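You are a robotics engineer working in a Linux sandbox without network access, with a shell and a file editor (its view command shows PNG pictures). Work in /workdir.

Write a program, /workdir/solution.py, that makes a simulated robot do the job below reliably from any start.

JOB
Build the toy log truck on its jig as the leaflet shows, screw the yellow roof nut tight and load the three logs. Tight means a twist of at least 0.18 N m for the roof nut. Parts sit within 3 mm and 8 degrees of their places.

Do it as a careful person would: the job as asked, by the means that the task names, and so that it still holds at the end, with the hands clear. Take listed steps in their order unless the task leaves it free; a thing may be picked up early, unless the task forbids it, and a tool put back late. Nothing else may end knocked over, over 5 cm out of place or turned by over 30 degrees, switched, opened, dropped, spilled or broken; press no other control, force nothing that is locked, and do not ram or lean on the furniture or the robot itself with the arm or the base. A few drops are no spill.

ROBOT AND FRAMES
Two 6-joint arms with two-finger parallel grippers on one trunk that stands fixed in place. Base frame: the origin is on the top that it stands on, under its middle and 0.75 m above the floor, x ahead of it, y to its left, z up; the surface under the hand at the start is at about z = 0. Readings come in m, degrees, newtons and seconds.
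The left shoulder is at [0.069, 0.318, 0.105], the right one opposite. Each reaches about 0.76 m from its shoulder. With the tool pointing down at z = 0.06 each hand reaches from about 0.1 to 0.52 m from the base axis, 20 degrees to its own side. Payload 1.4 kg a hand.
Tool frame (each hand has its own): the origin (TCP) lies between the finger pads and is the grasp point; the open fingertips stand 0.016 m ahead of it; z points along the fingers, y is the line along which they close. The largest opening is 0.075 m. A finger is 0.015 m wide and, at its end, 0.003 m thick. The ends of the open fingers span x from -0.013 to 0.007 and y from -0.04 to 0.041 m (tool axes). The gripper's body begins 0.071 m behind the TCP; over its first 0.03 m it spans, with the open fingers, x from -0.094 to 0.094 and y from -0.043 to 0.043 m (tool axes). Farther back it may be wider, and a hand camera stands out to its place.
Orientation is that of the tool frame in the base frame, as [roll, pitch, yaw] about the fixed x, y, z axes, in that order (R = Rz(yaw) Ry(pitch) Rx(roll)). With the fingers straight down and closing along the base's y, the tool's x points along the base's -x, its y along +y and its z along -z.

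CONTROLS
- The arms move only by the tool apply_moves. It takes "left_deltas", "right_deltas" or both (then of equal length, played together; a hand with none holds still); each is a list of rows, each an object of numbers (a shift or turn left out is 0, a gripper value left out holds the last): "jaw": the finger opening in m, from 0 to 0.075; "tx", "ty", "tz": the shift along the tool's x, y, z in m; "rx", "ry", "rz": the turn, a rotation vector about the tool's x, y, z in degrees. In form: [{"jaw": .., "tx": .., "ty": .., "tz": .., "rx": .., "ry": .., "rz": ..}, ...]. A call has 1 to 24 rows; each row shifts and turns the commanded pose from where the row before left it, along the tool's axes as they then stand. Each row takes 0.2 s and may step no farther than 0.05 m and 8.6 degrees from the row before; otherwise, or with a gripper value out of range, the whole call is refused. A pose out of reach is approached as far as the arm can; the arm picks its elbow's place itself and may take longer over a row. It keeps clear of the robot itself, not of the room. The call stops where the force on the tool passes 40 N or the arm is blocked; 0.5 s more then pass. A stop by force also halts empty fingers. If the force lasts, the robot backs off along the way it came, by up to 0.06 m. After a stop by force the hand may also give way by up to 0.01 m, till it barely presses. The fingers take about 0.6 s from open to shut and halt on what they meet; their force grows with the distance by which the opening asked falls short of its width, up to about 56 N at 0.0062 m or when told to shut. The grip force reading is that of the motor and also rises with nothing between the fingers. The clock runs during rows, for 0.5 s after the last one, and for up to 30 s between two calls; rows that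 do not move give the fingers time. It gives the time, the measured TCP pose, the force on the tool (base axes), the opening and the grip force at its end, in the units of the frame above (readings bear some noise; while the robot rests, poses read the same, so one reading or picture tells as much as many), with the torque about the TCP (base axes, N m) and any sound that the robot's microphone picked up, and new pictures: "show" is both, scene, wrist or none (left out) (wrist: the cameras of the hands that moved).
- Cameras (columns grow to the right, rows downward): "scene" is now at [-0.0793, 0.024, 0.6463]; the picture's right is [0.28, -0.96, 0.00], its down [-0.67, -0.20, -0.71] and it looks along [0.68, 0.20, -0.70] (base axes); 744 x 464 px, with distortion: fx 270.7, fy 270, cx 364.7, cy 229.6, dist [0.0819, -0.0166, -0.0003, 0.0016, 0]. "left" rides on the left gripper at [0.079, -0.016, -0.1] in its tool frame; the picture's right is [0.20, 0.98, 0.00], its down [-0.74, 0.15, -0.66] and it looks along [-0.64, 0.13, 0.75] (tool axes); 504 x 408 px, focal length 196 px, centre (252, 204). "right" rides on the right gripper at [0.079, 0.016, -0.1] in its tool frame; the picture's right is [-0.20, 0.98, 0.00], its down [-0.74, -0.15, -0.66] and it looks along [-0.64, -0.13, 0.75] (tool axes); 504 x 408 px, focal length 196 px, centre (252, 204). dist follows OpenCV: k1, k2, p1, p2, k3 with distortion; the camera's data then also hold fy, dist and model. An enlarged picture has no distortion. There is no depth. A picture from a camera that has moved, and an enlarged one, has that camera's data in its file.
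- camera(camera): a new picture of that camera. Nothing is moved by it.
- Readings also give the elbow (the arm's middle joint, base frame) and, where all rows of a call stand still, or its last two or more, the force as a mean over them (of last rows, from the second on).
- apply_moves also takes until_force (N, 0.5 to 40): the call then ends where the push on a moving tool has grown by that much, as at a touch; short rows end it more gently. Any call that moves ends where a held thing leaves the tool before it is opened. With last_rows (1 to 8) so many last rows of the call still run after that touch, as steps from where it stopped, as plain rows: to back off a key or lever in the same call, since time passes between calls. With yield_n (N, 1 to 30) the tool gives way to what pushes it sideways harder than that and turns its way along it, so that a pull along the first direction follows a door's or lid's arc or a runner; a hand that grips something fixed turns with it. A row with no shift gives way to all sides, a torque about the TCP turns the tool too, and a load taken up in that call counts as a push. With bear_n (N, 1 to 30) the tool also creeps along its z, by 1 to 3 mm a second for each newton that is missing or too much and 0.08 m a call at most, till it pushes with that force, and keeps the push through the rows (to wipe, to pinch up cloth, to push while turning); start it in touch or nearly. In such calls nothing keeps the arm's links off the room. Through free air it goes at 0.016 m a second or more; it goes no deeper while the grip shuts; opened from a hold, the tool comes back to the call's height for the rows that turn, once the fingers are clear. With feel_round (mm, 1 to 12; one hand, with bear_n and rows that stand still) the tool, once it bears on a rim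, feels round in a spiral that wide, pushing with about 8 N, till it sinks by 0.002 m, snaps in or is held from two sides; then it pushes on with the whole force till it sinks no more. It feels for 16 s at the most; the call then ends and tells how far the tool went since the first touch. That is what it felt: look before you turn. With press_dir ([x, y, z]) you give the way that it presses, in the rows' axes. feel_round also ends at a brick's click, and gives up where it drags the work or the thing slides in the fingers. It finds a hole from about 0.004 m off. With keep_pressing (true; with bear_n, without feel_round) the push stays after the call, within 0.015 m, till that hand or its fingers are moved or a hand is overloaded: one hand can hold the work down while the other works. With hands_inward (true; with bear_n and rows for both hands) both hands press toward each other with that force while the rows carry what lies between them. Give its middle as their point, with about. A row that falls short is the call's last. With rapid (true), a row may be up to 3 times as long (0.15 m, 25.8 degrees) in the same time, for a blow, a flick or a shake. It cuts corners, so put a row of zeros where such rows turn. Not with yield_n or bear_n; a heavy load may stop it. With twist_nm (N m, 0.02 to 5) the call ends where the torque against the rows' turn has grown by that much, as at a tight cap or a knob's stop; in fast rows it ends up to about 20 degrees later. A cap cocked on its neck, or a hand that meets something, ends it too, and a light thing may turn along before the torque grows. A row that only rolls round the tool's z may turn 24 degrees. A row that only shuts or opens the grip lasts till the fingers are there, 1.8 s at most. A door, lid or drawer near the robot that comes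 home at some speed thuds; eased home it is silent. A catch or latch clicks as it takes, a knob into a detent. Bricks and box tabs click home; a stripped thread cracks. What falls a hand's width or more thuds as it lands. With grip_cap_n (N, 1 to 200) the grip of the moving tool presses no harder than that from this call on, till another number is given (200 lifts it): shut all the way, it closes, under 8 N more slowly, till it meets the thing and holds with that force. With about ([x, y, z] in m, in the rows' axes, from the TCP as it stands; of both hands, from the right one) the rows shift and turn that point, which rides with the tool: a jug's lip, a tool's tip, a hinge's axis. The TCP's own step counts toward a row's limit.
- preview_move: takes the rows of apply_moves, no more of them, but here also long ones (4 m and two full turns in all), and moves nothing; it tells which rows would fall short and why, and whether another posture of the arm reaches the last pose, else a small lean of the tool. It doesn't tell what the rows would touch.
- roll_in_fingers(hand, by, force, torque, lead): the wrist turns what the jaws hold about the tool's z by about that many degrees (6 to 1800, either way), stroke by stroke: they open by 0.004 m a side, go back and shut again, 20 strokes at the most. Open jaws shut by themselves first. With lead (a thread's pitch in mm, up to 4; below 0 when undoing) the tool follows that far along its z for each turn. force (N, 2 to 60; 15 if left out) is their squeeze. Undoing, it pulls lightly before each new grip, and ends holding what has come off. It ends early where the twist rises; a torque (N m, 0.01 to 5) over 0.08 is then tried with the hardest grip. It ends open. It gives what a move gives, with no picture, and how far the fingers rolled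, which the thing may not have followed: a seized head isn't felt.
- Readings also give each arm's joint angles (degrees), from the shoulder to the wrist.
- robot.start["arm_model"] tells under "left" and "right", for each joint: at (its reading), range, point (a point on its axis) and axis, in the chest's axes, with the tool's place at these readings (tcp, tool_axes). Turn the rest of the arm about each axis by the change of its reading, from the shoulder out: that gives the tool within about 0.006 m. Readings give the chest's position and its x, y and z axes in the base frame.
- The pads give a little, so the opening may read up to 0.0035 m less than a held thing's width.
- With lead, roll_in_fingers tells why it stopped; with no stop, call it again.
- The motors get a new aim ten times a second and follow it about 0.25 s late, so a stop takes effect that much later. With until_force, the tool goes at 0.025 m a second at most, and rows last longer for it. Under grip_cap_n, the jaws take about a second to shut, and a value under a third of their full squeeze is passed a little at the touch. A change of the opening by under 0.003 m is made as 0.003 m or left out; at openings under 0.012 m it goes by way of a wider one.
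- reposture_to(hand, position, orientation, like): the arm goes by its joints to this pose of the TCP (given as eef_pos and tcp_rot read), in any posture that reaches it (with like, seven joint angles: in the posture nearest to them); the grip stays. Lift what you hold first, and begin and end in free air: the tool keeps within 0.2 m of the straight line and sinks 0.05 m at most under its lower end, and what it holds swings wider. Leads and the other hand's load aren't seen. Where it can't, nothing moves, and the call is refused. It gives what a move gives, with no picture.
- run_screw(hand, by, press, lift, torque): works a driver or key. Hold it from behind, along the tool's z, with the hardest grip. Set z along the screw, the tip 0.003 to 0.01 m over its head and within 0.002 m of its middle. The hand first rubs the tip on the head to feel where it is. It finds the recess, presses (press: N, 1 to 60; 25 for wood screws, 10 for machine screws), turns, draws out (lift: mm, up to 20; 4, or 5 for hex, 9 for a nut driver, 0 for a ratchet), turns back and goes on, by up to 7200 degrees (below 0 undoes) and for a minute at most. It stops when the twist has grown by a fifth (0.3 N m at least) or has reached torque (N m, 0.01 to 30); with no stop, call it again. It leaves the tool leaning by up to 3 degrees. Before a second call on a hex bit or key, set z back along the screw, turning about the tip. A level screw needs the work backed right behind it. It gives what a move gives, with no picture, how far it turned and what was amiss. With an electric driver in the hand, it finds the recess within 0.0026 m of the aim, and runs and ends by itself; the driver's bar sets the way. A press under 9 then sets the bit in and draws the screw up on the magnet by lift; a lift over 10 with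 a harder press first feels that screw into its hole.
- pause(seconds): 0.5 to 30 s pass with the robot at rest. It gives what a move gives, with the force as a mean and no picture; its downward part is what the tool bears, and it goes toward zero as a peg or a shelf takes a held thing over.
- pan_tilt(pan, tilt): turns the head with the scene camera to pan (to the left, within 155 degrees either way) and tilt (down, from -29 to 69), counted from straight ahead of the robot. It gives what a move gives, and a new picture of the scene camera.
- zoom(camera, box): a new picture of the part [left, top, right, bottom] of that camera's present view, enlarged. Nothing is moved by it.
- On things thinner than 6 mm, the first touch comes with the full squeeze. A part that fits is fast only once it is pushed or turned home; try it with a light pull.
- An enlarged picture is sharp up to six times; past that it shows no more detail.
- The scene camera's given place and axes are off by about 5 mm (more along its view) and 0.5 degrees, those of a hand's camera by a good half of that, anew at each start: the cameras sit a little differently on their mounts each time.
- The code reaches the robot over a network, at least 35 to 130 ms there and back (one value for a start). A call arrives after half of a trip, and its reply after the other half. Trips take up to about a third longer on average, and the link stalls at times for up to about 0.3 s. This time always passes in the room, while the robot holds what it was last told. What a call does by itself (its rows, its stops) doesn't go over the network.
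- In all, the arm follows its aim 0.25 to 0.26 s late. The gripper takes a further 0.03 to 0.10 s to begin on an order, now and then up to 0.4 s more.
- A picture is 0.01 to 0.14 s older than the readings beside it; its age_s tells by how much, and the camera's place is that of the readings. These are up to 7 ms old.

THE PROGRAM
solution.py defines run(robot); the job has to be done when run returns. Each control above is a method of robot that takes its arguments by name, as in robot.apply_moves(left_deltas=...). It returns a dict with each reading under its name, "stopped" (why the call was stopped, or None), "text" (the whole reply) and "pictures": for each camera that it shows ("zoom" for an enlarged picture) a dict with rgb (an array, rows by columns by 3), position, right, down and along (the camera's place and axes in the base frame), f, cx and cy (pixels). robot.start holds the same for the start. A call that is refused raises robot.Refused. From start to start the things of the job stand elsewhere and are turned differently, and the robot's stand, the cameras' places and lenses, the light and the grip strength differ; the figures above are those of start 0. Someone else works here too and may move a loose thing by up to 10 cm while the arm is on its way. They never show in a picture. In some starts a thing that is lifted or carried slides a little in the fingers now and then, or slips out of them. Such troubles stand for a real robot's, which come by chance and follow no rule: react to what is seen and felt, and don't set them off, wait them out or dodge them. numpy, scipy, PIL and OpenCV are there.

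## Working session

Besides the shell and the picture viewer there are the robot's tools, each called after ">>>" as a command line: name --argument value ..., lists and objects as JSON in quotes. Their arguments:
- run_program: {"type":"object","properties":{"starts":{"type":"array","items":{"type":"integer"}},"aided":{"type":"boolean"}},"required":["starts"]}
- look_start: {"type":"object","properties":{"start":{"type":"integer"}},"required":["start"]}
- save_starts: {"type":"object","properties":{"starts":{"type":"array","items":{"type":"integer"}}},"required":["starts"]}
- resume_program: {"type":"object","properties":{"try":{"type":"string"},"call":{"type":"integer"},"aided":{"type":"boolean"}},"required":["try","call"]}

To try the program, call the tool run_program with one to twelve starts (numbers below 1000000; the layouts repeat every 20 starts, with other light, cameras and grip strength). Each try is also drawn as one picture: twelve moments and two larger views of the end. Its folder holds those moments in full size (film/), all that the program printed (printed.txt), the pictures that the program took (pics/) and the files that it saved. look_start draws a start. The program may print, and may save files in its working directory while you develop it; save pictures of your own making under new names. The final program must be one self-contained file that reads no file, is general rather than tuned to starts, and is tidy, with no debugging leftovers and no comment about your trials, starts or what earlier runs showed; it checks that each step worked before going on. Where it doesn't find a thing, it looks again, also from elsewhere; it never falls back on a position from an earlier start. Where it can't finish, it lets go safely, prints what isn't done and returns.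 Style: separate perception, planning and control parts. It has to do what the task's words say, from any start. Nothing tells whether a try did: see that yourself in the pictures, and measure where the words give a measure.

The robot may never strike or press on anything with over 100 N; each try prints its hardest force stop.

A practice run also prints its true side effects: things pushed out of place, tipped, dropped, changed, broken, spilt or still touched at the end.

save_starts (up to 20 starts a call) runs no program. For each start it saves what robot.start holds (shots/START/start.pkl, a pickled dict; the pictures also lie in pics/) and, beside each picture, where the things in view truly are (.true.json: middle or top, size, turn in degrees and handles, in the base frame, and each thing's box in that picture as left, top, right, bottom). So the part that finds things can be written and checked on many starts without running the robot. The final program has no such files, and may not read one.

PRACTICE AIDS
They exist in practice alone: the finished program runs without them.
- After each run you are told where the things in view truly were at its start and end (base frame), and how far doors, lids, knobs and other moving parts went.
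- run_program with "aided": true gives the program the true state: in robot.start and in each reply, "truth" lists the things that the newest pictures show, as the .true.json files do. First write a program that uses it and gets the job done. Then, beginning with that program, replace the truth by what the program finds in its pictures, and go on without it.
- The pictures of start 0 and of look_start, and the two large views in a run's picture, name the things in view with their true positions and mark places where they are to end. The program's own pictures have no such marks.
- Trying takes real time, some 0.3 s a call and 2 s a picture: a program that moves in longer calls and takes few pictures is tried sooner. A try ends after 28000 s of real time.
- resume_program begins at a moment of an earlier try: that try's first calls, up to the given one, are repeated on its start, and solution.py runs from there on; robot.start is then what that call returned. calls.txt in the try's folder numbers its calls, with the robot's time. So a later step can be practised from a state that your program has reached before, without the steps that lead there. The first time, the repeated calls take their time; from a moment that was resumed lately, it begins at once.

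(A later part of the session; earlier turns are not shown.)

```bash
cd /workdir; cat src/d_parts.py; cat tmp/hook.py
```

```text
# ======================================================================================================
# The kit: each part's x points to the truck's front and its z up; round parts lie along their z
# ======================================================================================================

MAT_SIZE, MAT_TOP, JIG_HEIGHT, RACK_TOP = (350.0, 920.0), 11.0, 14.0, 12.0
GROOVES = (-93.0, -33.0, 92.0)
POST_X, POST_TOP, PEG_X, PEG_TOP = 42.0, 109.0, 112.0, 48.0
CHASSIS_TOP, AXLE_HEIGHT = 18.0, 11.0
DECK_X, DECK_TOP, LOAD_X = 1.0, 16.0, -63.0
STAKE_HOLES = [(x, y) for x in (-21.0, -105.0) for y in (22.8, -22.8)]
HOOD_SOCKET_X, HOOD_HOLE_X, HOOD_TOP = 12.0, -7.8, 28.4
CAB_SHOULDER, BOSS_TOP, ROOF_TOP, STACK_PEG = 52.0, 64.1, 15.0, 12.0
HOLE, UNDERCUT, NUT_LOBES = 4.3, 1.7, 12


def mat_shape():
    x, y = np.outer(MAT_SIZE, (-0.5, 0.5))
    return Shape().solid(block(x, y, (0, MAT_TOP)), "mat", edges=False).marking(rectangle(x, y, MAT_TOP), Z, "mat")


def leaflet_shape():
    sheet = [(x, y, z) for x, z in ((0, 0), (151, 262), (190, 0)) for y in (-210, 210)]
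    return Shape().solid(sheet, "white", edges=False).marking([sheet[i] for i in (0, 1, 3, 2)], (-0.87, 0, 0.5), "white")


def rack_shape():
    return Shape().solid(block((-125, 125), (-11, 11), (0, RACK_TOP)), "pine")


def jig_shape():
    """The blocks round the chassis, in the chassis's frame."""
    shape, heights = Shape(), (-JIG_HEIGHT, 11)
    for way in (-1, 1):
        shape.solid(block((7, 52), (30 * way, 38 * way), heights), "pine")
        shape.solid(block((126 * way, 134 * way), (-21, 21), heights), "pine")
    return shape


def chassis_shape():
    shape, sides = Shape(), (-28, 28)
    ends = [-124] + [x + side * 4.33 for x in GROOVES for side in (-1, 1)] + [124]
    for span in zip(ends[::2], ends[1::2]):
        shape.solid(block(span, sides, (0, CHASSIS_TOP), 2), "brown")
    shape.solid(block((-123, 123), sides, (0, 7)), "brown", edges=False)
    for x in GROOVES:
        shape.marking(rectangle((x - 4.33, x + 4.33), sides, 7), Z, "brown")
    shape.solid(turned([(3.9, CHASSIS_TOP), (3.9, POST_TOP - 1.2), (2.7, POST_TOP)], POST_X), "steel")
    return shape.solid(block((PEG_X - 6, PEG_X + 6), (-6, 6), (CHASSIS_TOP, PEG_TOP), 1.6), "brown")


def deck_shape():
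    shape = Shape().solid(block((-129, 129), (-30, 30), (UNDERCUT, DECK_TOP)), "wood")
    shape.marking(square(6.35, DECK_TOP, PEG_X - DECK_X), Z, "wood")
    for x, y in STAKE_HOLES + [(POST_X - DECK_X, 0)]:
        shape.marking(circle(HOLE, DECK_TOP, x, y), Z, "wood")
    return shape


def hood_shape():
    side = [(-29.1, 23, UNDERCUT), (29.1, 23, UNDERCUT), (29.1, 23, 20.2), (25.9, 23, 24.5), (-29.1, 23, 24.5),
            (-29.1, 19.6, HOOD_TOP), (22.9, 19.6, HOOD_TOP)]
    shape = Shape().solid([(x, way * y, z) for x, y, z in side for way in (-1, 1)], "green")
    shape.marking(circle(HOLE, HOOD_TOP, HOOD_HOLE_X), Z, "green")
    front = [circle(3.5, 0, y, 12.5, 16) for y in (-16.6, 16.6)] + [rectangle((-11.1, 11.1), (4.5, 19.2), 0)]
    for patch in front:
        shape.marking([(29.3, y, z) for y, z, _ in patch], X, "green")
    return shape


def cab_shape():
    shape = Shape().solid(block((-27, 27), (-27, 27), (2, CAB_SHOULDER)), "green")
    shape.solid(block((-8.9, 8.9), (-8.9, 8.9), (CAB_SHOULDER, BOSS_TOP), 1.7), "wood")
    shape.marking(circle(HOLE, BOSS_TOP), Z, "wood")
    window = [(27.2, y, z) for y, z, _ in rectangle((-19.2, 19.2), (27.9, 46.4), 0)]
    for quarters in range(4):
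        shape.marking(quarter_turn(window, quarters), quarter_turn(X, quarters), "green")
    return shape


def roof_shape():
    shape = Shape().solid(block((-28.8, 28.8), (-28.8, 28.8), (UNDERCUT, ROOF_TOP), 1.4), "orange")
    return shape.marking(square(9.35, ROOF_TOP), Z, "orange")


def nut_shape():
    shape = Shape().solid(turned([(14.5, 0), (14.5, 17.8), (11, 20.4), (5.5, 22)]), "yellow", crease=60)
    return shape.marking(circle(6.3, 0), -Z, "yellow")


def stack_shape():
    shape = Shape().solid(turned([(2.3, 0), (3.9, 2), (3.9, STACK_PEG)]), "black")
    shape.solid(turned([(7, STACK_PEG), (7, 34)]), "black")
    return shape.solid(turned([(7, 34), (9.5, 40), (9.5, 44)]), "black")


def stake_shape():
    return Shape().solid(turned([(2.5, 0), (3.95, 2.3), (3.95, 53.7), (2.5, 56)]), "red")


def log_shape():
    return Shape().solid(turned([(8, -62), (9, -61), (9, 61), (8, 62)]), "log")


def wheels_shape():
    shape = Shape().solid(turned([(3.95, -31.1), (3.95, 31.1)]), "wood")
    for way in (-1, 1):
        tyre = [(20.6, 31.1 * way), (23.9, 34.1 * way), (23.9, 43.1 * way), (20.6, 46.1 * way)]
        shape.solid(turned(tyre, corners=48), "black").marking(circle(13.1, 46.3 * way), way * Z, "black")
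    return shape


@dataclass(eq=False)
class Rest:
    """A way to lie on a level surface; it looks the same again after a turn by `period` degrees.

    Let go while it leans by up to `forgives` degrees, the thing still falls into this rest.
    """
    axes: np.ndarray
    height: float
    period: float = 360
    forgives: float = 0
    rarity: float = 0.0

    def pose(self, x, y, level, yaw):
        return frame((x, y, level + self.height * MM), rotation(Z * yaw) @ self.axes)


@dataclass(eq=False)
class Grip:
    """Where the pads can close: a point in millimetres, the direction of closing, and the width there.

    The fingers may come from any side, unless `along` gives their direction. A thing that can roll
    between the pads is taken `inset` millimetres farther from their edge.
    """
    point: tuple
    closing: np.ndarray
    width: float
    cost: float = 0.0
    along: np.ndarray = None
    inset: float = 0.0


@dataclass(eq=False)
class Kind:
    """A sort of thing. It is spotted by its main paint, which covers the solids `spotted`."""
    name: str
    shape: Shape
    paint: str
    rests: list
    grips: list = field(default_factory=list)
    count: int = 1
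    symmetries: list = field(default_factory=lambda: [np.eye(4)])
    spotted: slice = field(default_factory=lambda: slice(None))

    def __post_init__(self):
        for rest in self.rests[1:]:
            rest.rarity = 0.08

    def twin(self, pose, like):
        """Of the poses in which the thing looks as it does at `pose`, the one turned most like another."""
        twin = max((pose @ symmetry for symmetry in self.symmetries), key=lambda twin: np.sum((twin * like)[:3, :3]))
        if len(self.symmetries) >= ROUND:
            twin[:3, :3] = rotation_between(like[:3, 2], twin[:3, 2]) @ like[:3, :3]
        return twin


def spins(count, flip_height=None):
    """Turns about z, and if asked the same again end over end."""
    turns = [turn(Z, 2 * np.pi * step / count) for step in range(count)]
    if flip_height is not None:
        turns += [spin @ frame((0, 0, 2 * flip_height * MM), FLIPPED) for spin in turns]
    return turns


ROUND = 36
UPRIGHT, FLIPPED = np.eye(3), rotation(X * np.pi)
ON_SIDE = {way: rotation(axis * np.pi / 2) for way, axis in {"+y": -X, "-y": X, "+x": Y, "-x": -Y}.items()}

TABLE = Shape().solid(block((-100, 800), (-600, 1100), (-20, 0)), "wood")
MAT = Kind("mat", mat_shape(), "mat", [Rest(UPRIGHT, 0, 180)])
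LEAFLET = Kind("leaflet", leaflet_shape(), "white", [Rest(UPRIGHT, -MAT_TOP)])
RACK = Kind("stake rack", rack_shape(), "pine", [Rest(UPRIGHT, 0, 180)], symmetries=spins(2))
CHASSIS = Kind("chassis", chassis_shape(), "brown", [Rest(UPRIGHT, JIG_HEIGHT)], spotted=slice(4))
JIG = Kind("jig", jig_shape(), "pine", [])
WHEELS = Kind("wheel set", wheels_shape(), "black", [Rest(ON_SIDE["+x"], 24, 180, 30), Rest(UPRIGHT, 46, 0)],
              [Grip((15, 0, 38.6), Z, 15, along=-X), Grip((0, 0, 38.6), Y, 47.8, 1.5)], 3, spins(ROUND, 0), slice(1, 2))
DECK = Kind("deck", deck_shape(), "wood", [Rest(UPRIGHT, 0)],
            [Grip((x, 0, 9), Y, 60, abs(x) / 20) for x in (0, 5, 10, 16)])
HOOD = Kind("hood", hood_shape(), "green",
            [Rest(UPRIGHT, 0, 360, 30), *(Rest(ON_SIDE[side], 23 if "y" in side else 29) for side in ON_SIDE)],
            [Grip((0, 0, 15), Y, 46), Grip((0, 0, 13), X, 58.2, 0.3)])
CAB = Kind("cab", cab_shape(), "green", [Rest(UPRIGHT, 0, 90, 30), Rest(ON_SIDE["+x"], 27)],
           [Grip((0, 0, 42), Y, 54), Grip((0, 0, 32), Y, 54, 0.2)], 1, spins(4), slice(1))
ROOF = Kind("roof", roof_shape(), "orange", [Rest(UPRIGHT, 0, 90, 30)],
            [Grip((x, 0, 10.5), Y, 57.6, x / 20) for x in (0, 10, 19)], 1, spins(4))
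NUT = Kind("roof nut", nut_shape(), "yellow", [Rest(UPRIGHT, 0, 0, 30), Rest(ON_SIDE["+x"], 14.5)],
           [Grip((0, 0, 10), Y, 29, inset=3)], 1, spins(ROUND))
STACK = Kind("exhaust stack", stack_shape(), "black",
             [Rest(UPRIGHT, 0, 0), Rest(rotation(Y * 83 * DEG), 4, 360, 30), Rest(FLIPPED, 44, 0)],
             [Grip((0, 0, 42), Y, 19), Grip((0, 0, 25), Y, 14)], 1, spins(ROUND))
STAKE = Kind("stake", stake_shape(), "red", [Rest(UPRIGHT, 0, 0), Rest(ON_SIDE["+x"], 4, 180)],
             [Grip((0, 0, 46), Y, 7.9), Grip((0, 0, 36), Y, 7.9, 0.3)], 4, spins(ROUND, 28))
LOG = Kind("log", log_shape(), "log", [Rest(ON_SIDE["+x"], 9, 180)],
           [Grip((0, 0, z), Y, 18, z / 20) for z in (0, 10, 20)], 3, spins(ROUND, 0))


@dataclass(eq=False)
class Seat:
    """A part's place on the truck, as a pose in the frame of the part `base`.

    On its way down the part must be in line at the heights `gates`, and it is let go at the height `drop`.
    Its point `lead` is the one that is held up if it misses.
    """
    name: str
    kind: Kind
    base: Kind
    place: tuple
    gates: tuple
    axes: np.ndarray = field(default_factory=lambda: UPRIGHT)
    drop: float = 0.0
    lead: tuple = (0, 0, 0)
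    screwed: bool = False

    @property
    def pose(self):
        return frame(np.multiply(self.place, MM), self.axes)


def leaflet_steps():
    """The seats in the leaflet's order; the chassis already lies in the jig."""
    deck_top = CHASSIS_TOP + DECK_TOP
    roof_top = deck_top + CAB_SHOULDER + ROOF_TOP
    return [
        *(Seat(f"{which} wheel set", WHEELS, CHASSIS, (x, 0, AXLE_HEIGHT), (11,), ON_SIDE["+y"])
          for which, x in zip(("rear", "middle", "front"), GROOVES)),
        Seat("deck", DECK, CHASSIS, (DECK_X, 0, CHASSIS_TOP), (POST_TOP - CHASSIS_TOP, PEG_TOP - CHASSIS_TOP),
             lead=(PEG_X - DECK_X, 0, 0)),
        Seat("hood", HOOD, CHASSIS, (PEG_X - HOOD_SOCKET_X, 0, deck_top), (PEG_TOP - deck_top,)),
        Seat("cab", CAB, CHASSIS, (POST_X, 0, deck_top), (POST_TOP - deck_top, HOOD_TOP)),
        Seat("roof", ROOF, CAB, (0, 0, CAB_SHOULDER), (BOSS_TOP - CAB_SHOULDER,)),
        Seat("roof nut", NUT, CHASSIS, (POST_X, 0, roof_top), (POST_TOP - roof_top,), screwed=True),
        Seat("exhaust stack", STACK, HOOD, (HOOD_HOLE_X, 0, HOOD_TOP - STACK_PEG), (STACK_PEG,)),
        *(Seat(f"stake {number}", STAKE, DECK, (x, y, 0), (DECK_TOP,)) for number, (x, y) in enumerate(STAKE_HOLES, 1)),
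        *(Seat(f"log {number}", LOG, DECK, (LOAD_X, y, DECK_TOP + z), (49 - z,), ON_SIDE["+x"], drop)
          for number, (y, z, drop) in enumerate(((9.2, 9, 0), (-9.2, 9, 14), (0, 24.5, 3)), 1)),
    ]


def finger_points(opening, way, rings):
    """Corners of a finger's cross-sections, each (z, least x, most x, inner y, outer y)."""
    return [(x, way * (y + opening / MM / 2), z) for z, x0, x1, y0, y1 in rings for x in (x0, x1) for y in (y0, y1)]


FINGER = ((13.5, -2.7, 7.8, -0.4, 3.0), (-4.0, -20.5, 7.8, 0.45, 4.6), (-40.0, -50.6, 7.8, 2.2, 18.9))
FINGER_ENVELOPE = ((16, -7, 8, 0, 3.2), (-6, -28, 8, 0.5, 5.6), (-30, -50, 8, 1.6, 16), (-50, -68, 8, 2.5, 25),
                   (-78, -94, 10, 2.5, 25))


def finger_shape(opening):
    """The fingers' outline as the hand camera sees it, in the tool frame."""
    shape = Shape()
    for way, first in itertools.product((-1, 1), range(len(FINGER) - 1)):
        shape.solid(finger_points(opening, way, FINGER[first:first + 2]), "black", crease=180)
    heights = shape.points[shape.pairs, 2]
    shape.keep_edges((np.ptp(heights, axis=1) > 0) | (heights[:, 0] > 0))
    return shape


@lru_cache(maxsize=None)
def hand_shape(opening, with_camera=True):
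    """The room that the whole hand takes, in the tool frame."""
    shape = Shape()
    for way, first in itertools.product((-1, 1), range(len(FINGER_ENVELOPE) - 1)):
        shape.solid(finger_points(opening, way, FINGER_ENVELOPE[first:first + 2]), "black")
    shape.solid(block((-94, 10), (-46, 46), (-92, -65)), "black")
    shape.solid(turned([(32, -92), (32, -200)], -44.5, corners=8), "black")
    if with_camera:
        shape.solid(block((-20, 70), (-21, 0), (-122, -96)), "black")
        shape.solid(block((64, 98), (-30, -2), (-120, -84)), "black")
    return shape


# ---- dev hook -------------------------------------------------------------------------------------
import pickle, time, traceback
np.set_printoptions(precision=2, suppress=True, linewidth=220)
VIEWS = []; MOVES = []; T0 = time.time(); STATE = {}
OUT = open('log.txt', 'w')
def say(*a): print(f"[{STATE.get('t', 0):6.1f} c{STATE.get('n', 0)}]", *a, file=OUT, flush=True)
def mm(step): return np.r_[step[:3] / MM, step[3:] / DEG].round(1).tolist()
def snap(bench): return dict(things=[(t.kind.name, t.world().copy(), t.parent is bench.hand) for t in bench.things], hand=bench.hand.pose.copy(), opening=bench.opening, joints=bench.hand.joints.copy(), errors=bench.hand.errors.copy(), mount=bench.cameras['left'].pose.copy(), scene=bench.cameras['scene'].pose.copy())
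_picture = Eyes.picture
def picture(self, camera, points=None):
    v = _picture(self, camera, points); STATE['bench'] = self.bench
    v.log = dict(i=len(VIEWS), camera=camera, jpg=cv2.imencode('.jpg', v.rgb.clip(0, 255).astype('u1')[:, :, ::-1], [1, 96, cv2.IMWRITE_JPEG_SAMPLING_FACTOR, cv2.IMWRITE_JPEG_SAMPLING_FACTOR_444])[1], focal=v.focal, centre=v.centre, before=snap(self.bench), pose0=v.pose, pose=v.pose, after=snap(self.bench), fits=[], tag=STATE.get('tag', ''), call=STATE.get('n', 0))
    VIEWS.append(v.log); return v
Eyes.picture = picture
_sight = Eyes.sight
def sight(self, view, camera, thing, doubt=None):
    prior = self.belief.expect(thing, self.bench.cameras[camera])
    f = _sight(self, view, camera, thing, doubt)
    view.log['fits'].append((thing.kind.name, f.support, f.count, difference(f.pose, prior.pose), np.sqrt(np.diag(prior.spread)), np.sqrt(np.diag(f.spread))))
    view.log.update(pose=view.pose, after=snap(self.bench)); return f
Eyes.sight = sight
_study = Eyes.study
def study(self, view, camera, *a, **k):
    fits = _study(self, view, camera, *a, **k)
    say(f"  v{view.log['i']} {camera} f{view.focal:.0f}", '; '.join(f"{n[:5]} {s:.2f}/{c} d{np.linalg.norm(d[:3]) / MM:.1f},{np.linalg.norm(d[3:]) / DEG:.1f}" for n, s, c, d, _, _ in view.log['fits'] if c))
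    return fits
Eyes.study = study
_note = Arm._note
def note(self, reply):
    _note(self, reply); STATE['t'] = reply.get('time', 0)
Arm._note = note
_play = Arm._play
def play(self, joint_aims, smooth, **k):
    q0 = self.hand.joints.copy(); a0 = self.kinematics.inverse(self.aim)
    try: _play(self, joint_aims, smooth, **k)
    except Mishap: say('BLOCKED', self.reply['stopped'], self.reply['text'][-300:]); raise
    MOVES.append(dict(q0=q0, a0=a0, aims=np.array(joint_aims), q=self.hand.joints.copy(), force=self.reply['left_force'], moment=self.reply['left_moment'], tag=STATE.get('tag', ''), t=STATE['t']))
Arm._play = play
class Counting:
    def __init__(s, r): s._r = r; s.start = r.start; s.Refused = r.Refused
    def __getattr__(s, n):
        f = getattr(s._r, n)
        def call(**k):
            STATE['n'] = STATE.get('n', 0) + 1
            r = f(**k)
            if 'truth' in r and r['truth']: STATE['truth'] = r['truth']
            if 'sound' in r.get('text', '').lower() or 'hear' in r.get('text', '').lower(): say('SOUND', [l for l in r['text'].split('\n') if 'sound' in l.lower() or 'hear' in l.lower()])
            return r
        return call
def guarded(main):
    def run(robot):
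        try: main(Counting(robot))
        except BaseException: print(traceback.format_exc().replace('^', '').replace('~', '')[-120:]); say(traceback.format_exc())
        finally:
            pickle.dump(dict(log=VIEWS, moves=MOVES), open('log.pkl', 'wb')); print(f'cpu {time.process_time():.0f}s wall {time.time() - T0:.0f}s calls', STATE.get('n'), 'pics', len(VIEWS))
    return run
def report(bench):
    for t in bench.things:
        p = t.world(); say('   ', t.kind.name, (transform(p, t.shape.middle) / MM).round(1), f'yaw {heading(p) / DEG:.1f} z-axis', p[:3, 2])
def wrap(cls, name, before=None, after=None):
    f = getattr(cls, name)
    def g(self, *a, **k):
        if before: before(self, *a, **k)
        try: r = f(self, *a, **k)
        except Mishap as m:
            if not hasattr(m, 'said'): m.said = 1; say('MISHAP in', name, m); print(f"c{STATE.get('n')} v{len(VIEWS)}", end=' ')
            raise
        if after: after(self, r, *a, **k)
        return r
    setattr(cls, name, g)
def descr(p): return f"({p[0,3]/MM:.0f},{p[1,3]/MM:.0f},{p[2,3]/MM:.0f}) face {np.arctan2(-p[1,0],-p[0,0])/DEG:.0f} lean {np.arccos(-p[2,2])/DEG:.0f}"
import io, base64, zlib
SHARED = {n: v for n, v in list(globals().items()) if isinstance(v, Kind)}; SHARED.update({n + '.shape': v.shape for n, v in list(SHARED.items())})
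def freeze(b):
    ids = {id(v): n for n, v in SHARED.items()}; ids[id(b.arm.robot)] = 'robot'; f = io.BytesIO(); p = pickle.Pickler(f); p.persistent_id = lambda o: ids.get(id(o))
    lenses = {c: dict(l, rgb=np.zeros(l['rgb'].shape, 'u1')) for c, l in b.eyes.lenses.items()}
    p.dump(dict(bench=vars(b.bench) | dict(idle_hand=b.bench.idle_hand[1], limbs=None, kinematics=None, hand=None, belief=None, cameras=None, things=None), kin=vars(b.bench.kinematics), cov=b.belief.covariance,
                nodes=[(type(n).__name__, {k: (b.belief.nodes.index(v) if k == 'parent' and v is not None else v) for k, v in vars(n).items() if k != 'kinematics'}, n in b.bench.things) for n in b.belief.nodes],
                lenses=lenses, colours=b.eyes.mat_colours, arm={k: v for k, v in vars(b.arm).items() if k in ('aim', 'droop')}, grasp=b.grasp and vars(b.grasp), seated={s.name: b.belief.nodes.index(t) for s, t in b.seated.items()}))
    return zlib.compress(f.getvalue())
def thaw(blob, robot, steps):
    u = pickle.Unpickler(io.BytesIO(zlib.decompress(blob))); u.persistent_load = lambda n: robot if n == 'robot' else SHARED[n]; d = u.load()
    start = pickle.loads(zlib.decompress(base64.b64decode(START0))); real = robot.start; robot.start = start; b = Builder(robot); robot.start = real
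    bench = b.bench; vars(bench.kinematics).update(d['kin']); bench.limbs = bench.kinematics.limbs(); bench.mount = d['bench']['mount']; bench.opening = d['bench']['opening']; bench.idle_hand = (bench.idle_hand[0], d['bench']['idle_hand'])
    nodes = b.belief.nodes
    for i, (cls, v, live) in enumerate(d['nodes']):
        if i >= len(nodes): nodes.append(Thing(v['kind'], v['pose']))
        vars(nodes[i]).update(v)
        if live: bench.things.append(nodes[i])
    for n in nodes: n.parent = None if n.parent is None else nodes[n.parent]
    b.belief.covariance = d['cov']; b.eyes.lenses = d['lenses']; b.eyes.mat_colours = d['colours']; vars(b.arm).update(d['arm']); b.arm.reply = real; b.grasp = d.get('grasp') and Grasp(**d['grasp'])
    b.seated = {s: nodes[d['seated'][s.name]] for s in steps if s.name in d['seated']}
    return b
def _tag(self, seat): STATE['tag'] = seat.name; open(f"state_{STATE.get('n', 0)}.bin", 'wb').write(freeze(self)); say('=====', seat.name, f'cpu {time.process_time():.0f} wall {time.time() - T0:.0f}')
wrap(Builder, 'install', _tag)
wrap(Builder, 'get_to_know_the_bench', None, lambda s, r: report(s.bench))
wrap(Planner, 'transfer', None, lambda s, r, t, seat, g=None: say('plan', 'HELD' if g else '', descr(t.world() @ r.grasp.tool), '->', descr(r.hand), 'direct' if r.direct else 'STOP', f'w {r.grasp.width / MM:.0f} cost {r.grasp.cost:.1f}'))
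wrap(Arm, 'follow', None, lambda s, r, poses, free=True, smooth=True, **k: say('    move' if smooth else '    wiggle', len(poses), descr(s.hand.pose), 'miss', mm(r), 'F', s.reply['left_force'], 'Mz', s.reply['left_moment'][2], '' if free else 'guarded', s.reply['stopped'] or ''))
wrap(Arm, 'jaw', None, lambda s, r, w: say('    jaw', w, s.bench.opening))
def inhand(s, t): return mm(difference(t.kind.twin(t.pose, inverse(s.grasp.tool)), inverse(s.grasp.tool)))
wrap(Builder, 'take', None, lambda s, r, t, g: say('taken', inhand(s, t)))
wrap(Builder, 'watch_seat', None, lambda s, r, t, seat, h: say('  seat', f'h {h / MM:.1f} lead {s.height_over(t, seat) / MM:.1f}', mm(s.off_seat(t, seat)), 'in hand', inhand(s, t)))
wrap(Builder, 'watch_nut', None, lambda s, r, t: say('  nut', (t.pose[:3, 3] / MM).round(2)))
wrap(Builder, 'pass_gate', lambda s, t, seat, tr, g: say('gate', g))
wrap(Builder, 'check_seat', None, lambda s, r, t, seat, h=0: say('CHECK', seat.name, mm(s.off_seat(t, seat))))
wrap(Builder, 'recover', lambda s, seat, keep_hold: say('RECOVER', keep_hold))
wrap(Bench, 'forget', lambda s, t: say('forget', t.kind.name, (t.middle() / MM).round(0), t.missed))
wrap(Bench, 'add', None, lambda s, t, *a, **k: say('found', t.kind.name, (t.middle() / MM).round(0), t.world()[:3, 2]))
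for _n in ('travel', 'find', 'watch_loose', 'watch_held', 'check_hold', 'slide_down', 'put_on_mat', 'screw_down'): wrap(Builder, _n)
run = guarded(run)
```

```bash
cd /workdir; wc -l runs/018_start1/log.txt; cut -c1-170 runs/018_start1/log.txt | grep -v '^v[0-9]' | head -150
```

```text
892 runs/018_start1/log.txt
[   0.0 c427] ===== roof nut cpu 0 wall 0
[   0.0 c427] plan  (265,187,30) face -93 lean 0 -> (335,288,145) face 19 lean 0 direct w 29 cost 0.3
[ 390.8 c428]     jaw 0.044 0.0439
[ 395.0 c429]     move 48 (269,185,70) face -93 lean 0 miss [-3.8, 2.0, -0.1, 0.2, 0.1, -0.0] F [0.1, 0.0, 0.5] Mz 0.0  
[ 395.0 c430]   v0 left f196 wheel 0.59/144 d1.6,0.3; hood 0.54/178 d0.6,0.4; cab 0.87/68 d0.6,0.1; log 0.72/23 d1.1,0.1; roof  0.88/30 d0.2,0.1
[ 395.0 c431]   v1 left f687 wheel 0.76/168 d0.2,0.0; roof  0.64/105 d0.1,0.2; deck 0.78/19 d0.1,0.1; chass 0.82/12 d0.1,0.0
[ 396.6 c432]     move 1 (267,186,69) face -93 lean 0 miss [-1.2, 1.0, 0.6, 0.1, -0.1, 0.1] F [1.2, -1.1, -0.5] Mz -0.04  
[ 397.6 c433]     move 1 (265,187,55) face -93 lean 0 miss [0.5, -0.0, 0.3, 0.2, -0.0, 0.1] F [0.5, 0.3, 1.0] Mz -0.02 guarded 
[ 398.6 c434]     move 1 (264,188,40) face -93 lean 0 miss [1.0, -0.7, 1.3, 0.1, -0.2, -0.0] F [0.7, -0.7, 0.5] Mz -0.01 guarded 
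[ 398.6 c435]   v2 left f196 wheel 0.74/169 d0.7,0.2; hood 0.56/200 d0.3,0.1; roof  0.82/34 d0.4,0.1
[ 399.8 c436]     move 1 (265,187,29) face -93 lean 0 miss [0.9, 0.1, 0.9, 0.0, 0.0, 0.1] F [-0.1, 0.0, 0.8] Mz 0.01 guarded 
[ 399.8 c437]   v3 left f687 roof  0.62/126 d0.8,0.3; wheel 0.81/101 d0.3,0.1
[ 401.2 c438]     move 1 (265,187,29) face -93 lean 0 miss [0.6, -0.4, 1.4, 0.1, -0.2, -0.1] F [-0.4, 1.2, -0.7] Mz -0.01  
[ 402.2 c439]     move 1 (265,186,30) face -93 lean 0 miss [0.7, 0.5, 0.1, -0.0, 0.1, -0.1] F [-1.0, 1.4, -0.7] Mz -0.02  
[ 404.1 c440]     jaw 0 0.029
[ 405.2 c441]     move 2 (265,186,69) face -93 lean 0 miss [-0.7, 0.9, 1.2, 0.0, -0.3, 0.0] F [-1.0, 0.6, -1.4] Mz -0.05  
[ 405.2 c442]   v4 left f196 wheel 0.60/145 d0.9,0.2; hood 0.55/183 d0.1,0.2; roof  0.66/36 d0.2,0.1; cab 0.89/94 d0.6,0.2; log 0.78/24 d0.2,0.0
[ 405.2 c442] taken [0.5, -0.0, 0.1, -0.1, 0.0, 0.0]
[ 411.5 c443]     move 50 (332,285,164) face 19 lean 1 miss [3.3, 2.8, -1.0, 0.6, -0.1, 0.5] F [-2.8, 0.2, -2.0] Mz -0.07  
[ 411.5 c444]   v5 left f196 wheel 0.55/103 d0.4,0.1; roof  0.67/36 d0.2,0.1; wheel 0.43/72 d0.6,0.2; wheel 0.47/74 d0.4,0.1; cab 0.38/68 d0.2,0.1; roof 0.58/138 d0.3,0.2
[ 411.5 c445]   v6 left f687 roof  0.33/126 d0.1,0.1; cab 0.40/71 d0.5,0.1; roof 0.46/282 d0.3,0.3
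[ 411.5 c446]   v7 scene f1718 wheel 0.75/215 d0.1,0.0; wheel 0.65/110 d0.1,0.0; cab 0.85/204 d0.2,0.1; roof  0.79/23 d0.2,0.1
[ 411.5 c446]   seat h 18.0 lead 19.9 [2.0, -3.6, 19.9, 0.0, -0.5, 0.0] in hand [0.6, 0.1, 0.2, -0.2, 0.1, 0.0]
[ 413.5 c447]     move 1 (336,289,157) face 19 lean 0 miss [-0.2, -1.0, -0.2, 0.1, -0.2, -0.2] F [2.4, -0.4, 1.7] Mz -0.01  
[ 414.5 c448]     move 1 (336,287,157) face 19 lean 0 miss [-0.5, 0.5, -0.3, 0.1, -0.1, 0.0] F [-4.0, 0.8, -2.6] Mz -0.05  
[ 414.5 c449]   v8 left f196 wheel 0.54/114 d0.9,0.2; wheel 0.45/61 d0.3,0.1; roof  0.64/36 d0.1,0.1; cab 0.41/71 d0.2,0.1; wheel 0.43/68 d0.5,0.1; roof 0.58/147 d0.2,0.1
[ 414.5 c450]   v9 left f685 roof  0.33/126 d0.1,0.2; cab 0.42/66 d0.1,0.1; roof 0.41/291 d0.1,0.1
[ 414.5 c451]   v10 scene f1718 wheel 0.74/216 d0.0,0.0; wheel 0.67/103 d0.0,0.0; cab 0.86/204 d0.1,0.0; roof  0.77/23 d0.3,0.2
[ 414.5 c451]   seat h 11.0 lead 11.6 [-0.7, 0.9, 11.6, -0.0, 0.1, 0.0] in hand [0.6, 0.2, 0.4, -0.3, 0.1, 0.0]
[ 416.3 c452]     move 1 (336,289,157) face 19 lean 0 miss [-0.7, -0.9, -0.7, -0.0, 0.2, -0.3] F [2.7, -0.4, 1.4] Mz -0.01  
[ 417.3 c453]     move 1 (336,289,157) face 19 lean 0 miss [-0.0, -0.7, -0.4, 0.1, -0.2, -0.0] F [-2.0, -0.5, -1.4] Mz 0.04  
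[ 417.3 c454]   v11 left f196 wheel 0.53/108 d0.6,0.1; wheel 0.45/62 d0.6,0.2; roof  0.66/36 d0.1,0.1; cab 0.37/74 d0.2,0.0; wheel 0.40/69 d0.4,0.1; roof 0.55/146 d0.2,0.
[ 417.3 c455]   v12 left f687 roof  0.36/126 d0.0,0.2; cab 0.31/91 d0.3,0.1; roof 0.44/289 d0.2,0.2
[ 417.3 c456]   v13 scene f1718 wheel 0.74/216 d0.1,0.0; wheel 0.67/107 d0.0,0.0; cab 0.87/204 d0.1,0.1; roof  0.77/23 d0.1,0.1
[ 417.3 c456]   seat h 11.0 lead 11.8 [-0.3, 0.2, 11.8, 0.1, -0.0, -0.0] in hand [0.6, 0.2, 0.4, -0.4, 0.1, 0.0]
[ 419.1 c457]     move 1 (336,288,157) face 19 lean 0 miss [-0.6, -0.2, -2.2, -0.0, 0.2, -0.0] F [0.6, 0.0, 0.2] Mz -0.04 guarded 
[ 420.1 c458]     move 1 (337,288,154) face 19 lean 0 miss [-1.0, -0.0, -1.8, -0.0, 0.2, -0.0] F [1.1, -0.5, 0.1] Mz 0.0 guarded 
[ 421.1 c459]     move 1 (336,288,153) face 19 lean 0 miss [-0.6, -0.0, -3.2, -0.1, 0.0, -0.0] F [3.4, -0.2, 4.0] Mz -0.01 guarded 
[ 421.1 c460]   v14 left f196 wheel 0.50/113 d0.4,0.1; wheel 0.48/66 d0.5,0.2; roof  0.62/36 d0.1,0.0; cab 0.26/73 d0.3,0.0; wheel 0.42/72 d0.3,0.1; roof 0.46/147 d0.2,0.
[ 421.1 c461]   v15 left f685 roof  0.28/126 d0.1,0.2; cab 0.18/89 d0.1,0.0; roof 0.33/290 d0.5,0.2
[ 421.1 c462]   v16 scene f1716 wheel 0.70/215 d0.9,0.0; wheel 0.58/104 d0.2,0.0; wheel 0.29/20 d0.2,0.1; roof  0.81/23 d0.7,0.1
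[ 421.1 c462]   seat h 8.0 lead 6.8 [-0.4, -0.0, 6.8, 0.2, 0.2, -0.0] in hand [0.7, 0.3, 0.5, -0.5, -0.1, 0.0]
[ 427.3 c463]     wiggle 15 (339,291,152) face -97 lean 0 miss [-0.0, 1.1, -0.8, 0.3, -0.2, -0.4] F [7.0, 0.5, 3.9] Mz 0.01 guarded 
[ 427.3 c464]   v17 left f428 roof  0.55/79 d0.7,0.0; wheel 0.77/44 d0.5,0.3; roof 0.40/274 d0.3,0.2
[ 427.3 c465]   v18 scene f1718 wheel 0.73/215 d0.2,0.1; wheel 0.65/186 d0.2,0.0; roof  0.83/12 d0.3,0.0
[ 427.3 c465]   nut [ 41.99  -0.   107.53]
[ 428.7 c466]     jaw 0.038 0.038
[ 435.4 c468]     wiggle 27 (339,286,153) face 113 lean 0 miss [0.8, 0.4, -0.9, -0.1, 0.0, 0.2] F [1.5, 0.7, 1.2] Mz -0.02  
[ 435.4 c469]   v19 left f371 wheel 0.65/83 d0.7,0.4; roof  0.59/67 d1.3,0.3; wheel 0.51/89 d1.5,0.4
[ 435.4 c470]   v20 scene f1695 wheel 0.74/214 d0.1,0.1; wheel 0.64/229 d0.2,0.0; roof  0.79/22 d0.2,0.0
[ 435.4 c470]   nut [ 41.99  -0.01 107.04]
[ 436.8 c471]     move 1 (340,286,153) face 113 lean 0 miss [0.1, 0.3, -1.3, 0.2, 0.2, -0.0] F [-1.7, 0.3, -0.3] Mz 0.0  
[ 437.8 c472]     move 1 (340,286,152) face 113 lean 0 miss [0.3, -0.3, -0.3, -0.1, -0.0, 0.0] F [-0.3, 0.0, 0.4] Mz -0.01  
[ 438.8 c473]     jaw 0 0.0271
[ 447.6 c475]     wiggle 27 (339,291,150) face -97 lean 0 miss [0.3, 0.7, -0.2, 0.2, -0.3, -0.3] F [2.6, -0.3, 1.6] Mz 0.06 guarded 
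[ 447.6 c476]   v21 left f428 roof  0.64/53 d0.6,0.1; wheel 0.68/47 d0.8,0.4; roof 0.39/274 d0.7,0.2
[ 447.6 c477]   v22 scene f1718 wheel 0.74/214 d0.3,0.0; wheel 0.65/182 d0.2,0.1; roof  0.72/18 d0.5,0.1
[ 447.6 c477]   nut [ 41.96   0.01 106.6 ]
[ 449.0 c478]     jaw 0.038 0.038
[ 455.8 c480]     wiggle 27 (340,286,151) face 113 lean 0 miss [0.4, 0.3, 0.2, -0.0, -0.5, 0.7] F [-0.2, -0.4, 0.7] Mz -0.04  
[ 455.8 c481]   v23 left f369 wheel 0.62/89 d0.5,0.3; roof  0.52/68 d1.0,0.2; wheel 0.50/88 d1.0,0.3
[ 455.8 c482]   v24 scene f1695 wheel 0.75/213 d0.1,0.0; wheel 0.66/228 d0.2,0.1; roof  0.84/21 d0.1,0.0
[ 455.8 c482]   nut [ 41.96  -0.02 106.37]
[ 457.1 c483]     move 1 (340,287,151) face 114 lean 0 miss [-0.2, -0.4, -0.2, 0.1, 0.0, -0.4] F [1.6, 1.1, 1.6] Mz -0.05  
[ 458.1 c484]     jaw 0 0.0287
[ 465.7 c486]     wiggle 27 (338,291,150) face -96 lean 0 miss [1.0, 1.3, -0.1, 0.3, 0.2, -0.5] F [2.0, 0.2, 1.9] Mz 0.05 guarded 
[ 465.7 c487]   v25 left f426 roof  0.55/79 d0.8,0.2; wheel 0.72/44 d0.3,0.2; roof 0.38/272 d0.5,0.3
[ 465.7 c488]   v26 scene f1695 wheel 0.71/212 d0.2,0.0; wheel 0.64/189 d0.2,0.1; roof  0.79/12 d0.6,0.1
[ 465.7 c488]   nut [ 41.96  -0.01 105.84]
[ 467.3 c489]     jaw 0.038 0.0386
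[ 474.1 c491]     wiggle 27 (339,287,150) face 114 lean 0 miss [1.3, -0.9, -0.1, -0.1, -0.1, -0.1] F [3.8, 1.5, 2.5] Mz -0.04  
[ 474.1 c492]   v27 left f366 wheel 0.63/83 d1.1,0.2; roof  0.61/68 d0.2,0.1; wheel 0.51/93 d0.7,0.1
[ 474.1 c493]   v28 scene f1716 wheel 0.76/216 d0.2,0.0; wheel 0.64/227 d0.2,0.1; roof  0.86/23 d0.1,0.0
[ 474.1 c493]   nut [ 41.93  -0.02 105.67]
[ 475.4 c494]     move 1 (339,286,150) face 114 lean 0 miss [0.9, 0.3, 0.0, 0.1, -0.0, -0.3] F [-2.1, 0.6, 0.2] Mz 0.01  
[ 476.4 c495]     jaw 0 0.0287
[ 483.7 c497]     wiggle 27 (339,291,149) face -97 lean 0 miss [0.2, 1.1, -0.5, 0.2, -0.0, -0.0] F [2.2, 0.7, 3.5] Mz 0.04 guarded 
[ 483.7 c498]   v29 left f428 roof  0.52/79 d0.8,0.1; wheel 0.76/45 d0.7,0.4; roof 0.47/267 d0.6,0.5
[ 483.7 c499]   v30 scene f1716 wheel 0.73/216 d0.4,0.0; wheel 0.65/188 d0.2,0.1; roof  0.87/10 d0.2,0.0
[ 483.7 c499]   nut [ 41.92  -0.05 105.09]
[ 485.4 c500]     jaw 0.038 0.038
[ 492.2 c502]     wiggle 27 (339,285,149) face 113 lean 0 miss [0.6, 0.2, -0.2, -0.2, -0.1, 0.4] F [5.1, 1.9, 4.2] Mz -0.09  
[ 492.2 c503]   v31 left f369 wheel 0.63/88 d1.0,0.3; roof  0.54/68 d1.0,0.2; wheel 0.51/95 d1.4,0.5
[ 492.2 c504]   v32 scene f1716 wheel 0.75/214 d0.1,0.0; wheel 0.66/227 d0.2,0.1; roof  0.85/22 d0.2,0.0
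[ 492.2 c504]   nut [ 41.92  -0.06 104.94]
[ 493.6 c505]     move 1 (339,285,149) face 113 lean 0 miss [0.5, 1.2, -0.2, -0.1, -0.1, 0.2] F [0.8, 1.1, -0.3] Mz -0.04  
[ 494.5 c506]     move 1 (339,285,149) face 113 lean 0 miss [0.6, 0.3, -0.3, -0.1, -0.1, 0.1] F [-1.0, -0.6, -0.2] Mz -0.02  
[ 495.5 c507]     jaw 0 0.0271
[ 503.3 c509]     wiggle 27 (338,292,149) face -97 lean 0 miss [0.8, -0.3, -0.5, 0.1, 0.3, 0.3] F [-0.9, 0.0, 0.4] Mz 0.05 guarded 
[ 503.3 c510]   v33 left f432 roof  0.61/60 d1.6,0.3; wheel 0.71/46 d0.2,0.2; roof 0.51/269 d0.6,0.3
[ 503.3 c511]   v34 scene f1716 wheel 0.73/214 d0.2,0.0; wheel 0.66/195 d0.1,0.1; roof  0.72/16 d0.3,0.1
[ 503.3 c511]   nut [ 41.91  -0.04 104.26]
[ 504.7 c512]     jaw 0.038 0.0383
[ 511.5 c514]     wiggle 27 (339,287,149) face 113 lean 0 miss [0.2, -1.7, -0.3, -0.1, 0.0, 0.1] F [1.7, 0.0, 0.9] Mz -0.03  
[ 511.5 c515]   v35 left f367 wheel 0.62/86 d0.6,0.3; roof  0.58/68 d1.2,0.2; wheel 0.53/94 d0.9,0.3
[ 511.5 c516]   v36 scene f1695 wheel 0.75/213 d0.2,0.0; wheel 0.67/227 d0.1,0.1; roof  0.85/23 d0.2,0.0
[ 511.5 c516]   nut [ 41.91  -0.04 104.05]
[ 512.9 c517]     move 1 (339,286,148) face 113 lean 0 miss [0.4, -0.5, -0.3, 0.1, 0.0, -0.0] F [1.0, 0.2, 1.3] Mz -0.01  
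[ 513.9 c518]     jaw 0 0.0287
[ 522.6 c520]     wiggle 27 (338,289,148) face -97 lean 0 miss [0.8, 2.0, -0.4, 0.3, 0.4, 0.1] F [7.0, 1.1, 5.5] Mz 0.06 guarded 
[ 522.6 c521]   v37 left f424 roof  0.59/70 d1.0,0.2; wheel 0.59/47 d0.4,0.2; roof 0.44/270 d0.3,0.2
[ 522.6 c522]   v38 scene f1695 wheel 0.69/213 d0.2,0.1; wheel 0.65/194 d0.1,0.0; roof  0.79/12 d0.3,0.1
[ 522.6 c522]   nut [ 41.91  -0.03 103.82]
[ 524.0 c523]     jaw 0.038 0.0386
[ 530.8 c525]     wiggle 27 (339,286,147) face 113 lean 0 miss [0.5, -0.6, 0.8, -0.0, -0.4, 0.3] F [1.9, 1.4, 0.6] Mz -0.01  
[ 530.8 c526]   v39 left f366 wheel 0.60/87 d1.0,0.2; roof  0.53/68 d1.7,0.3; wheel 0.55/95 d1.1,0.3
[ 530.8 c527]   v40 scene f1718 wheel 0.74/209 d0.2,0.0; wheel 0.66/230 d0.1,0.0; roof  0.86/22 d0.2,0.0
[ 530.8 c527]   nut [ 41.92  -0.03 103.47]
[ 532.2 c528]     move 1 (339,284,147) face 113 lean 0 miss [0.7, 1.6, 0.4, -0.0, -0.2, 0.1] F [-0.6, 1.6, 0.2] Mz -0.01  
[ 533.2 c529]     move 1 (339,285,147) face 113 lean 0 miss [0.6, 0.9, 0.3, -0.0, -0.2, 0.0] F [0.1, 0.0, -0.8] Mz 0.04  
[ 534.2 c530]     jaw 0 0.029
[ 549.1 c533]     wiggle 53 (339,292,146) face -97 lean 0 miss [-0.6, -0.8, 0.3, -0.1, -0.5, -0.3] F [2.5, 0.2, 0.3] Mz 0.06 guarded 
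[ 549.1 c534]   v41 left f430 roof  0.50/79 d0.5,0.1; wheel 0.66/47 d1.1,0.6; roof 0.51/265 d0.5,0.2
[ 549.1 c535]   v42 scene f1718 wheel 0.73/214 d0.1,0.0; wheel 0.66/184 d0.1,0.0; roof  0.89/11 d0.1,0.0
[ 549.1 c535]   nut [ 41.89  -0.01 103.04]
[ 550.5 c536]     jaw 0.038 0.038
[ 557.3 c538]     wiggle 27 (339,286,147) face 113 lean 0 miss [0.4, -0.7, -0.3, -0.3, -0.3, 0.1] F [2.3, 0.3, 0.9] Mz -0.04  
[ 557.3 c539]   v43 left f367 wheel 0.60/90 d1.0,0.2; roof  0.54/68 d1.0,0.2; wheel 0.51/95 d0.6,0.1
[ 557.3 c540]   v44 scene f1718 wheel 0.74/214 d0.2,0.0; wheel 0.66/229 d0.1,0.1; roof  0.85/22 d0.1,0.0
[ 557.3 c540]   nut [ 41.89  -0.01 102.8 ]
[ 558.7 c541]     move 1 (339,286,146) face 113 lean 0 miss [0.7, -0.5, 0.6, -0.1, 0.2, -0.0] F [1.8, 0.8, 0.4] Mz -0.01  
[ 559.7 c542]     move 1 (338,286,147) face 113 lean 0 miss [1.0, -0.5, 0.5, -0.1, 0.0, 0.0] F [-0.7, -0.8, -1.1] Mz -0.03  
[ 560.6 c543]     jaw 0 0.0271
[ 576.0 c546]     wiggle 53 (338,290,146) face -97 lean 1 miss [0.6, 1.2, -0.3, 0.6, -0.3, -0.1] F [-5.6, 1.0, 0.1] Mz 0.01 guarded 
[ 576.0 c547]   v45 left f426 roof  0.62/61 d1.0,0.2; wheel 0.62/45 d0.7,0.4; roof 0.52/272 d0.7,0.2
[ 576.0 c548]   v46 scene f1718 wheel 0.72/214 d0.1,0.0; wheel 0.67/195 d0.1,0.1; roof  0.74/12 d0.1,0.0
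[ 576.0 c548]   nut [ 41.88   0.   102.28]
[ 577.4 c549]     jaw 0.038 0.0383
[ 584.1 c551]     wiggle 27 (340,286,148) face 112 lean 0 miss [-0.4, -0.2, -1.4, -0.1, -0.2, 0.8] F [0.9, -0.4, 1.0] Mz -0.02  
[ 584.1 c552]   v47 left f372 wheel 0.61/86 d1.1,0.6; roof  0.56/68 d0.3,0.1; wheel 0.55/98 d0.9,0.4
[ 584.1 c553]   v48 scene f1718 wheel 0.74/214 d0.1,0.0; wheel 0.68/228 d0.1,0.0; roof  0.89/20 d0.1,0.0
[ 584.1 c553]   nut [ 41.87  -0.   102.39]
[ 585.5 c554]     move 1 (341,285,148) face 113 lean 0 miss [-1.8, 0.4, -1.4, 0.0, 0.4, 0.1] F [1.0, 1.5, 1.5] Mz 0.0  
[ 586.5 c555]     move 1 (340,286,147) face 113 lean 0 miss [-0.5, 0.0, 0.0, -0.0, 0.0, -0.1] F [0.7, 1.0, 1.2] Mz -0.02  
[ 587.7 c556]     jaw 0 0.0287
[ 602.6 c559]     wiggle 53 (338,291,146) face -96 lean 0 miss [0.2, -0.1, -0.3, 0.1, -0.2, -0.5] F [1.9, 0.9, -0.1] Mz 0.03 guarded 
[ 602.6 c560]   v49 left f430 roof  0.49/79 d0.9,0.2; wheel 0.76/43 d0.5,0.3; roof 0.51/267 d0.5,0.3
[ 602.6 c561]   v50 scene f1718 wheel 0.74/214 d0.2,0.0; wheel 0.66/183 d0.1,0.1; roof  0.84/11 d0.2,0.0
[ 602.6 c561]   nut [ 41.86   0.01 101.72]
[ 603.8 c562]     jaw 0.038 0.0386
[ 610.8 c564]     wiggle 27 (338,284,148) face 113 lean 0 miss [0.9, 1.6, -2.4, -0.2, 0.0, 0.3] F [0.7, 0.9, 0.0] Mz -0.02  
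[ 610.8 c565]   v51 left f375 wheel 0.63/87 d0.9,0.3; roof  0.47/43 d1.3,0.2; wheel 0.52/96 d1.2,0.3
[ 610.8 c566]   v52 scene f1718 wheel 0.74/215 d0.1,0.0; wheel 0.65/228 d0.1,0.1; roof  0.85/19 d0.1,0.0
[ 610.8 c566]   nut [ 41.85   0.01 101.29]
[ 612.1 c567]     move 1 (340,286,148) face 114 lean 0 miss [-0.5, 0.2, -2.7, -0.1, 0.3, -0.2] F [0.1, 1.0, 0.7] Mz -0.04  
[ 613.1 c568]     move 1 (340,286,146) face 114 lean 0 miss [-1.0, -0.5, -1.0, -0.1, -0.0, -0.2] F [-0.3, -0.8, 0.6] Mz 0.03  
[ 614.1 c569]     jaw 0 0.029
[ 628.8 c572]     wiggle 53 (338,292,145) face -97 lean 0 miss [0.5, -0.6, -0.8, 0.2, 0.0, -0.3] F [1.1, -0.4, 0.5] Mz 0.01 guarded 
[ 628.8 c573]   v53 left f433 roof  0.47/79 d1.2,0.2; wheel 0.65/50 d0.3,0.2; roof 0.50/268 d0.5,0.3
[ 628.8 c574]   v54 scene f1695 wheel 0.71/214 d0.1,0.1; wheel 0.65/188 d0.2,0.1; roof  0.79/14 d0.2,0.0
```

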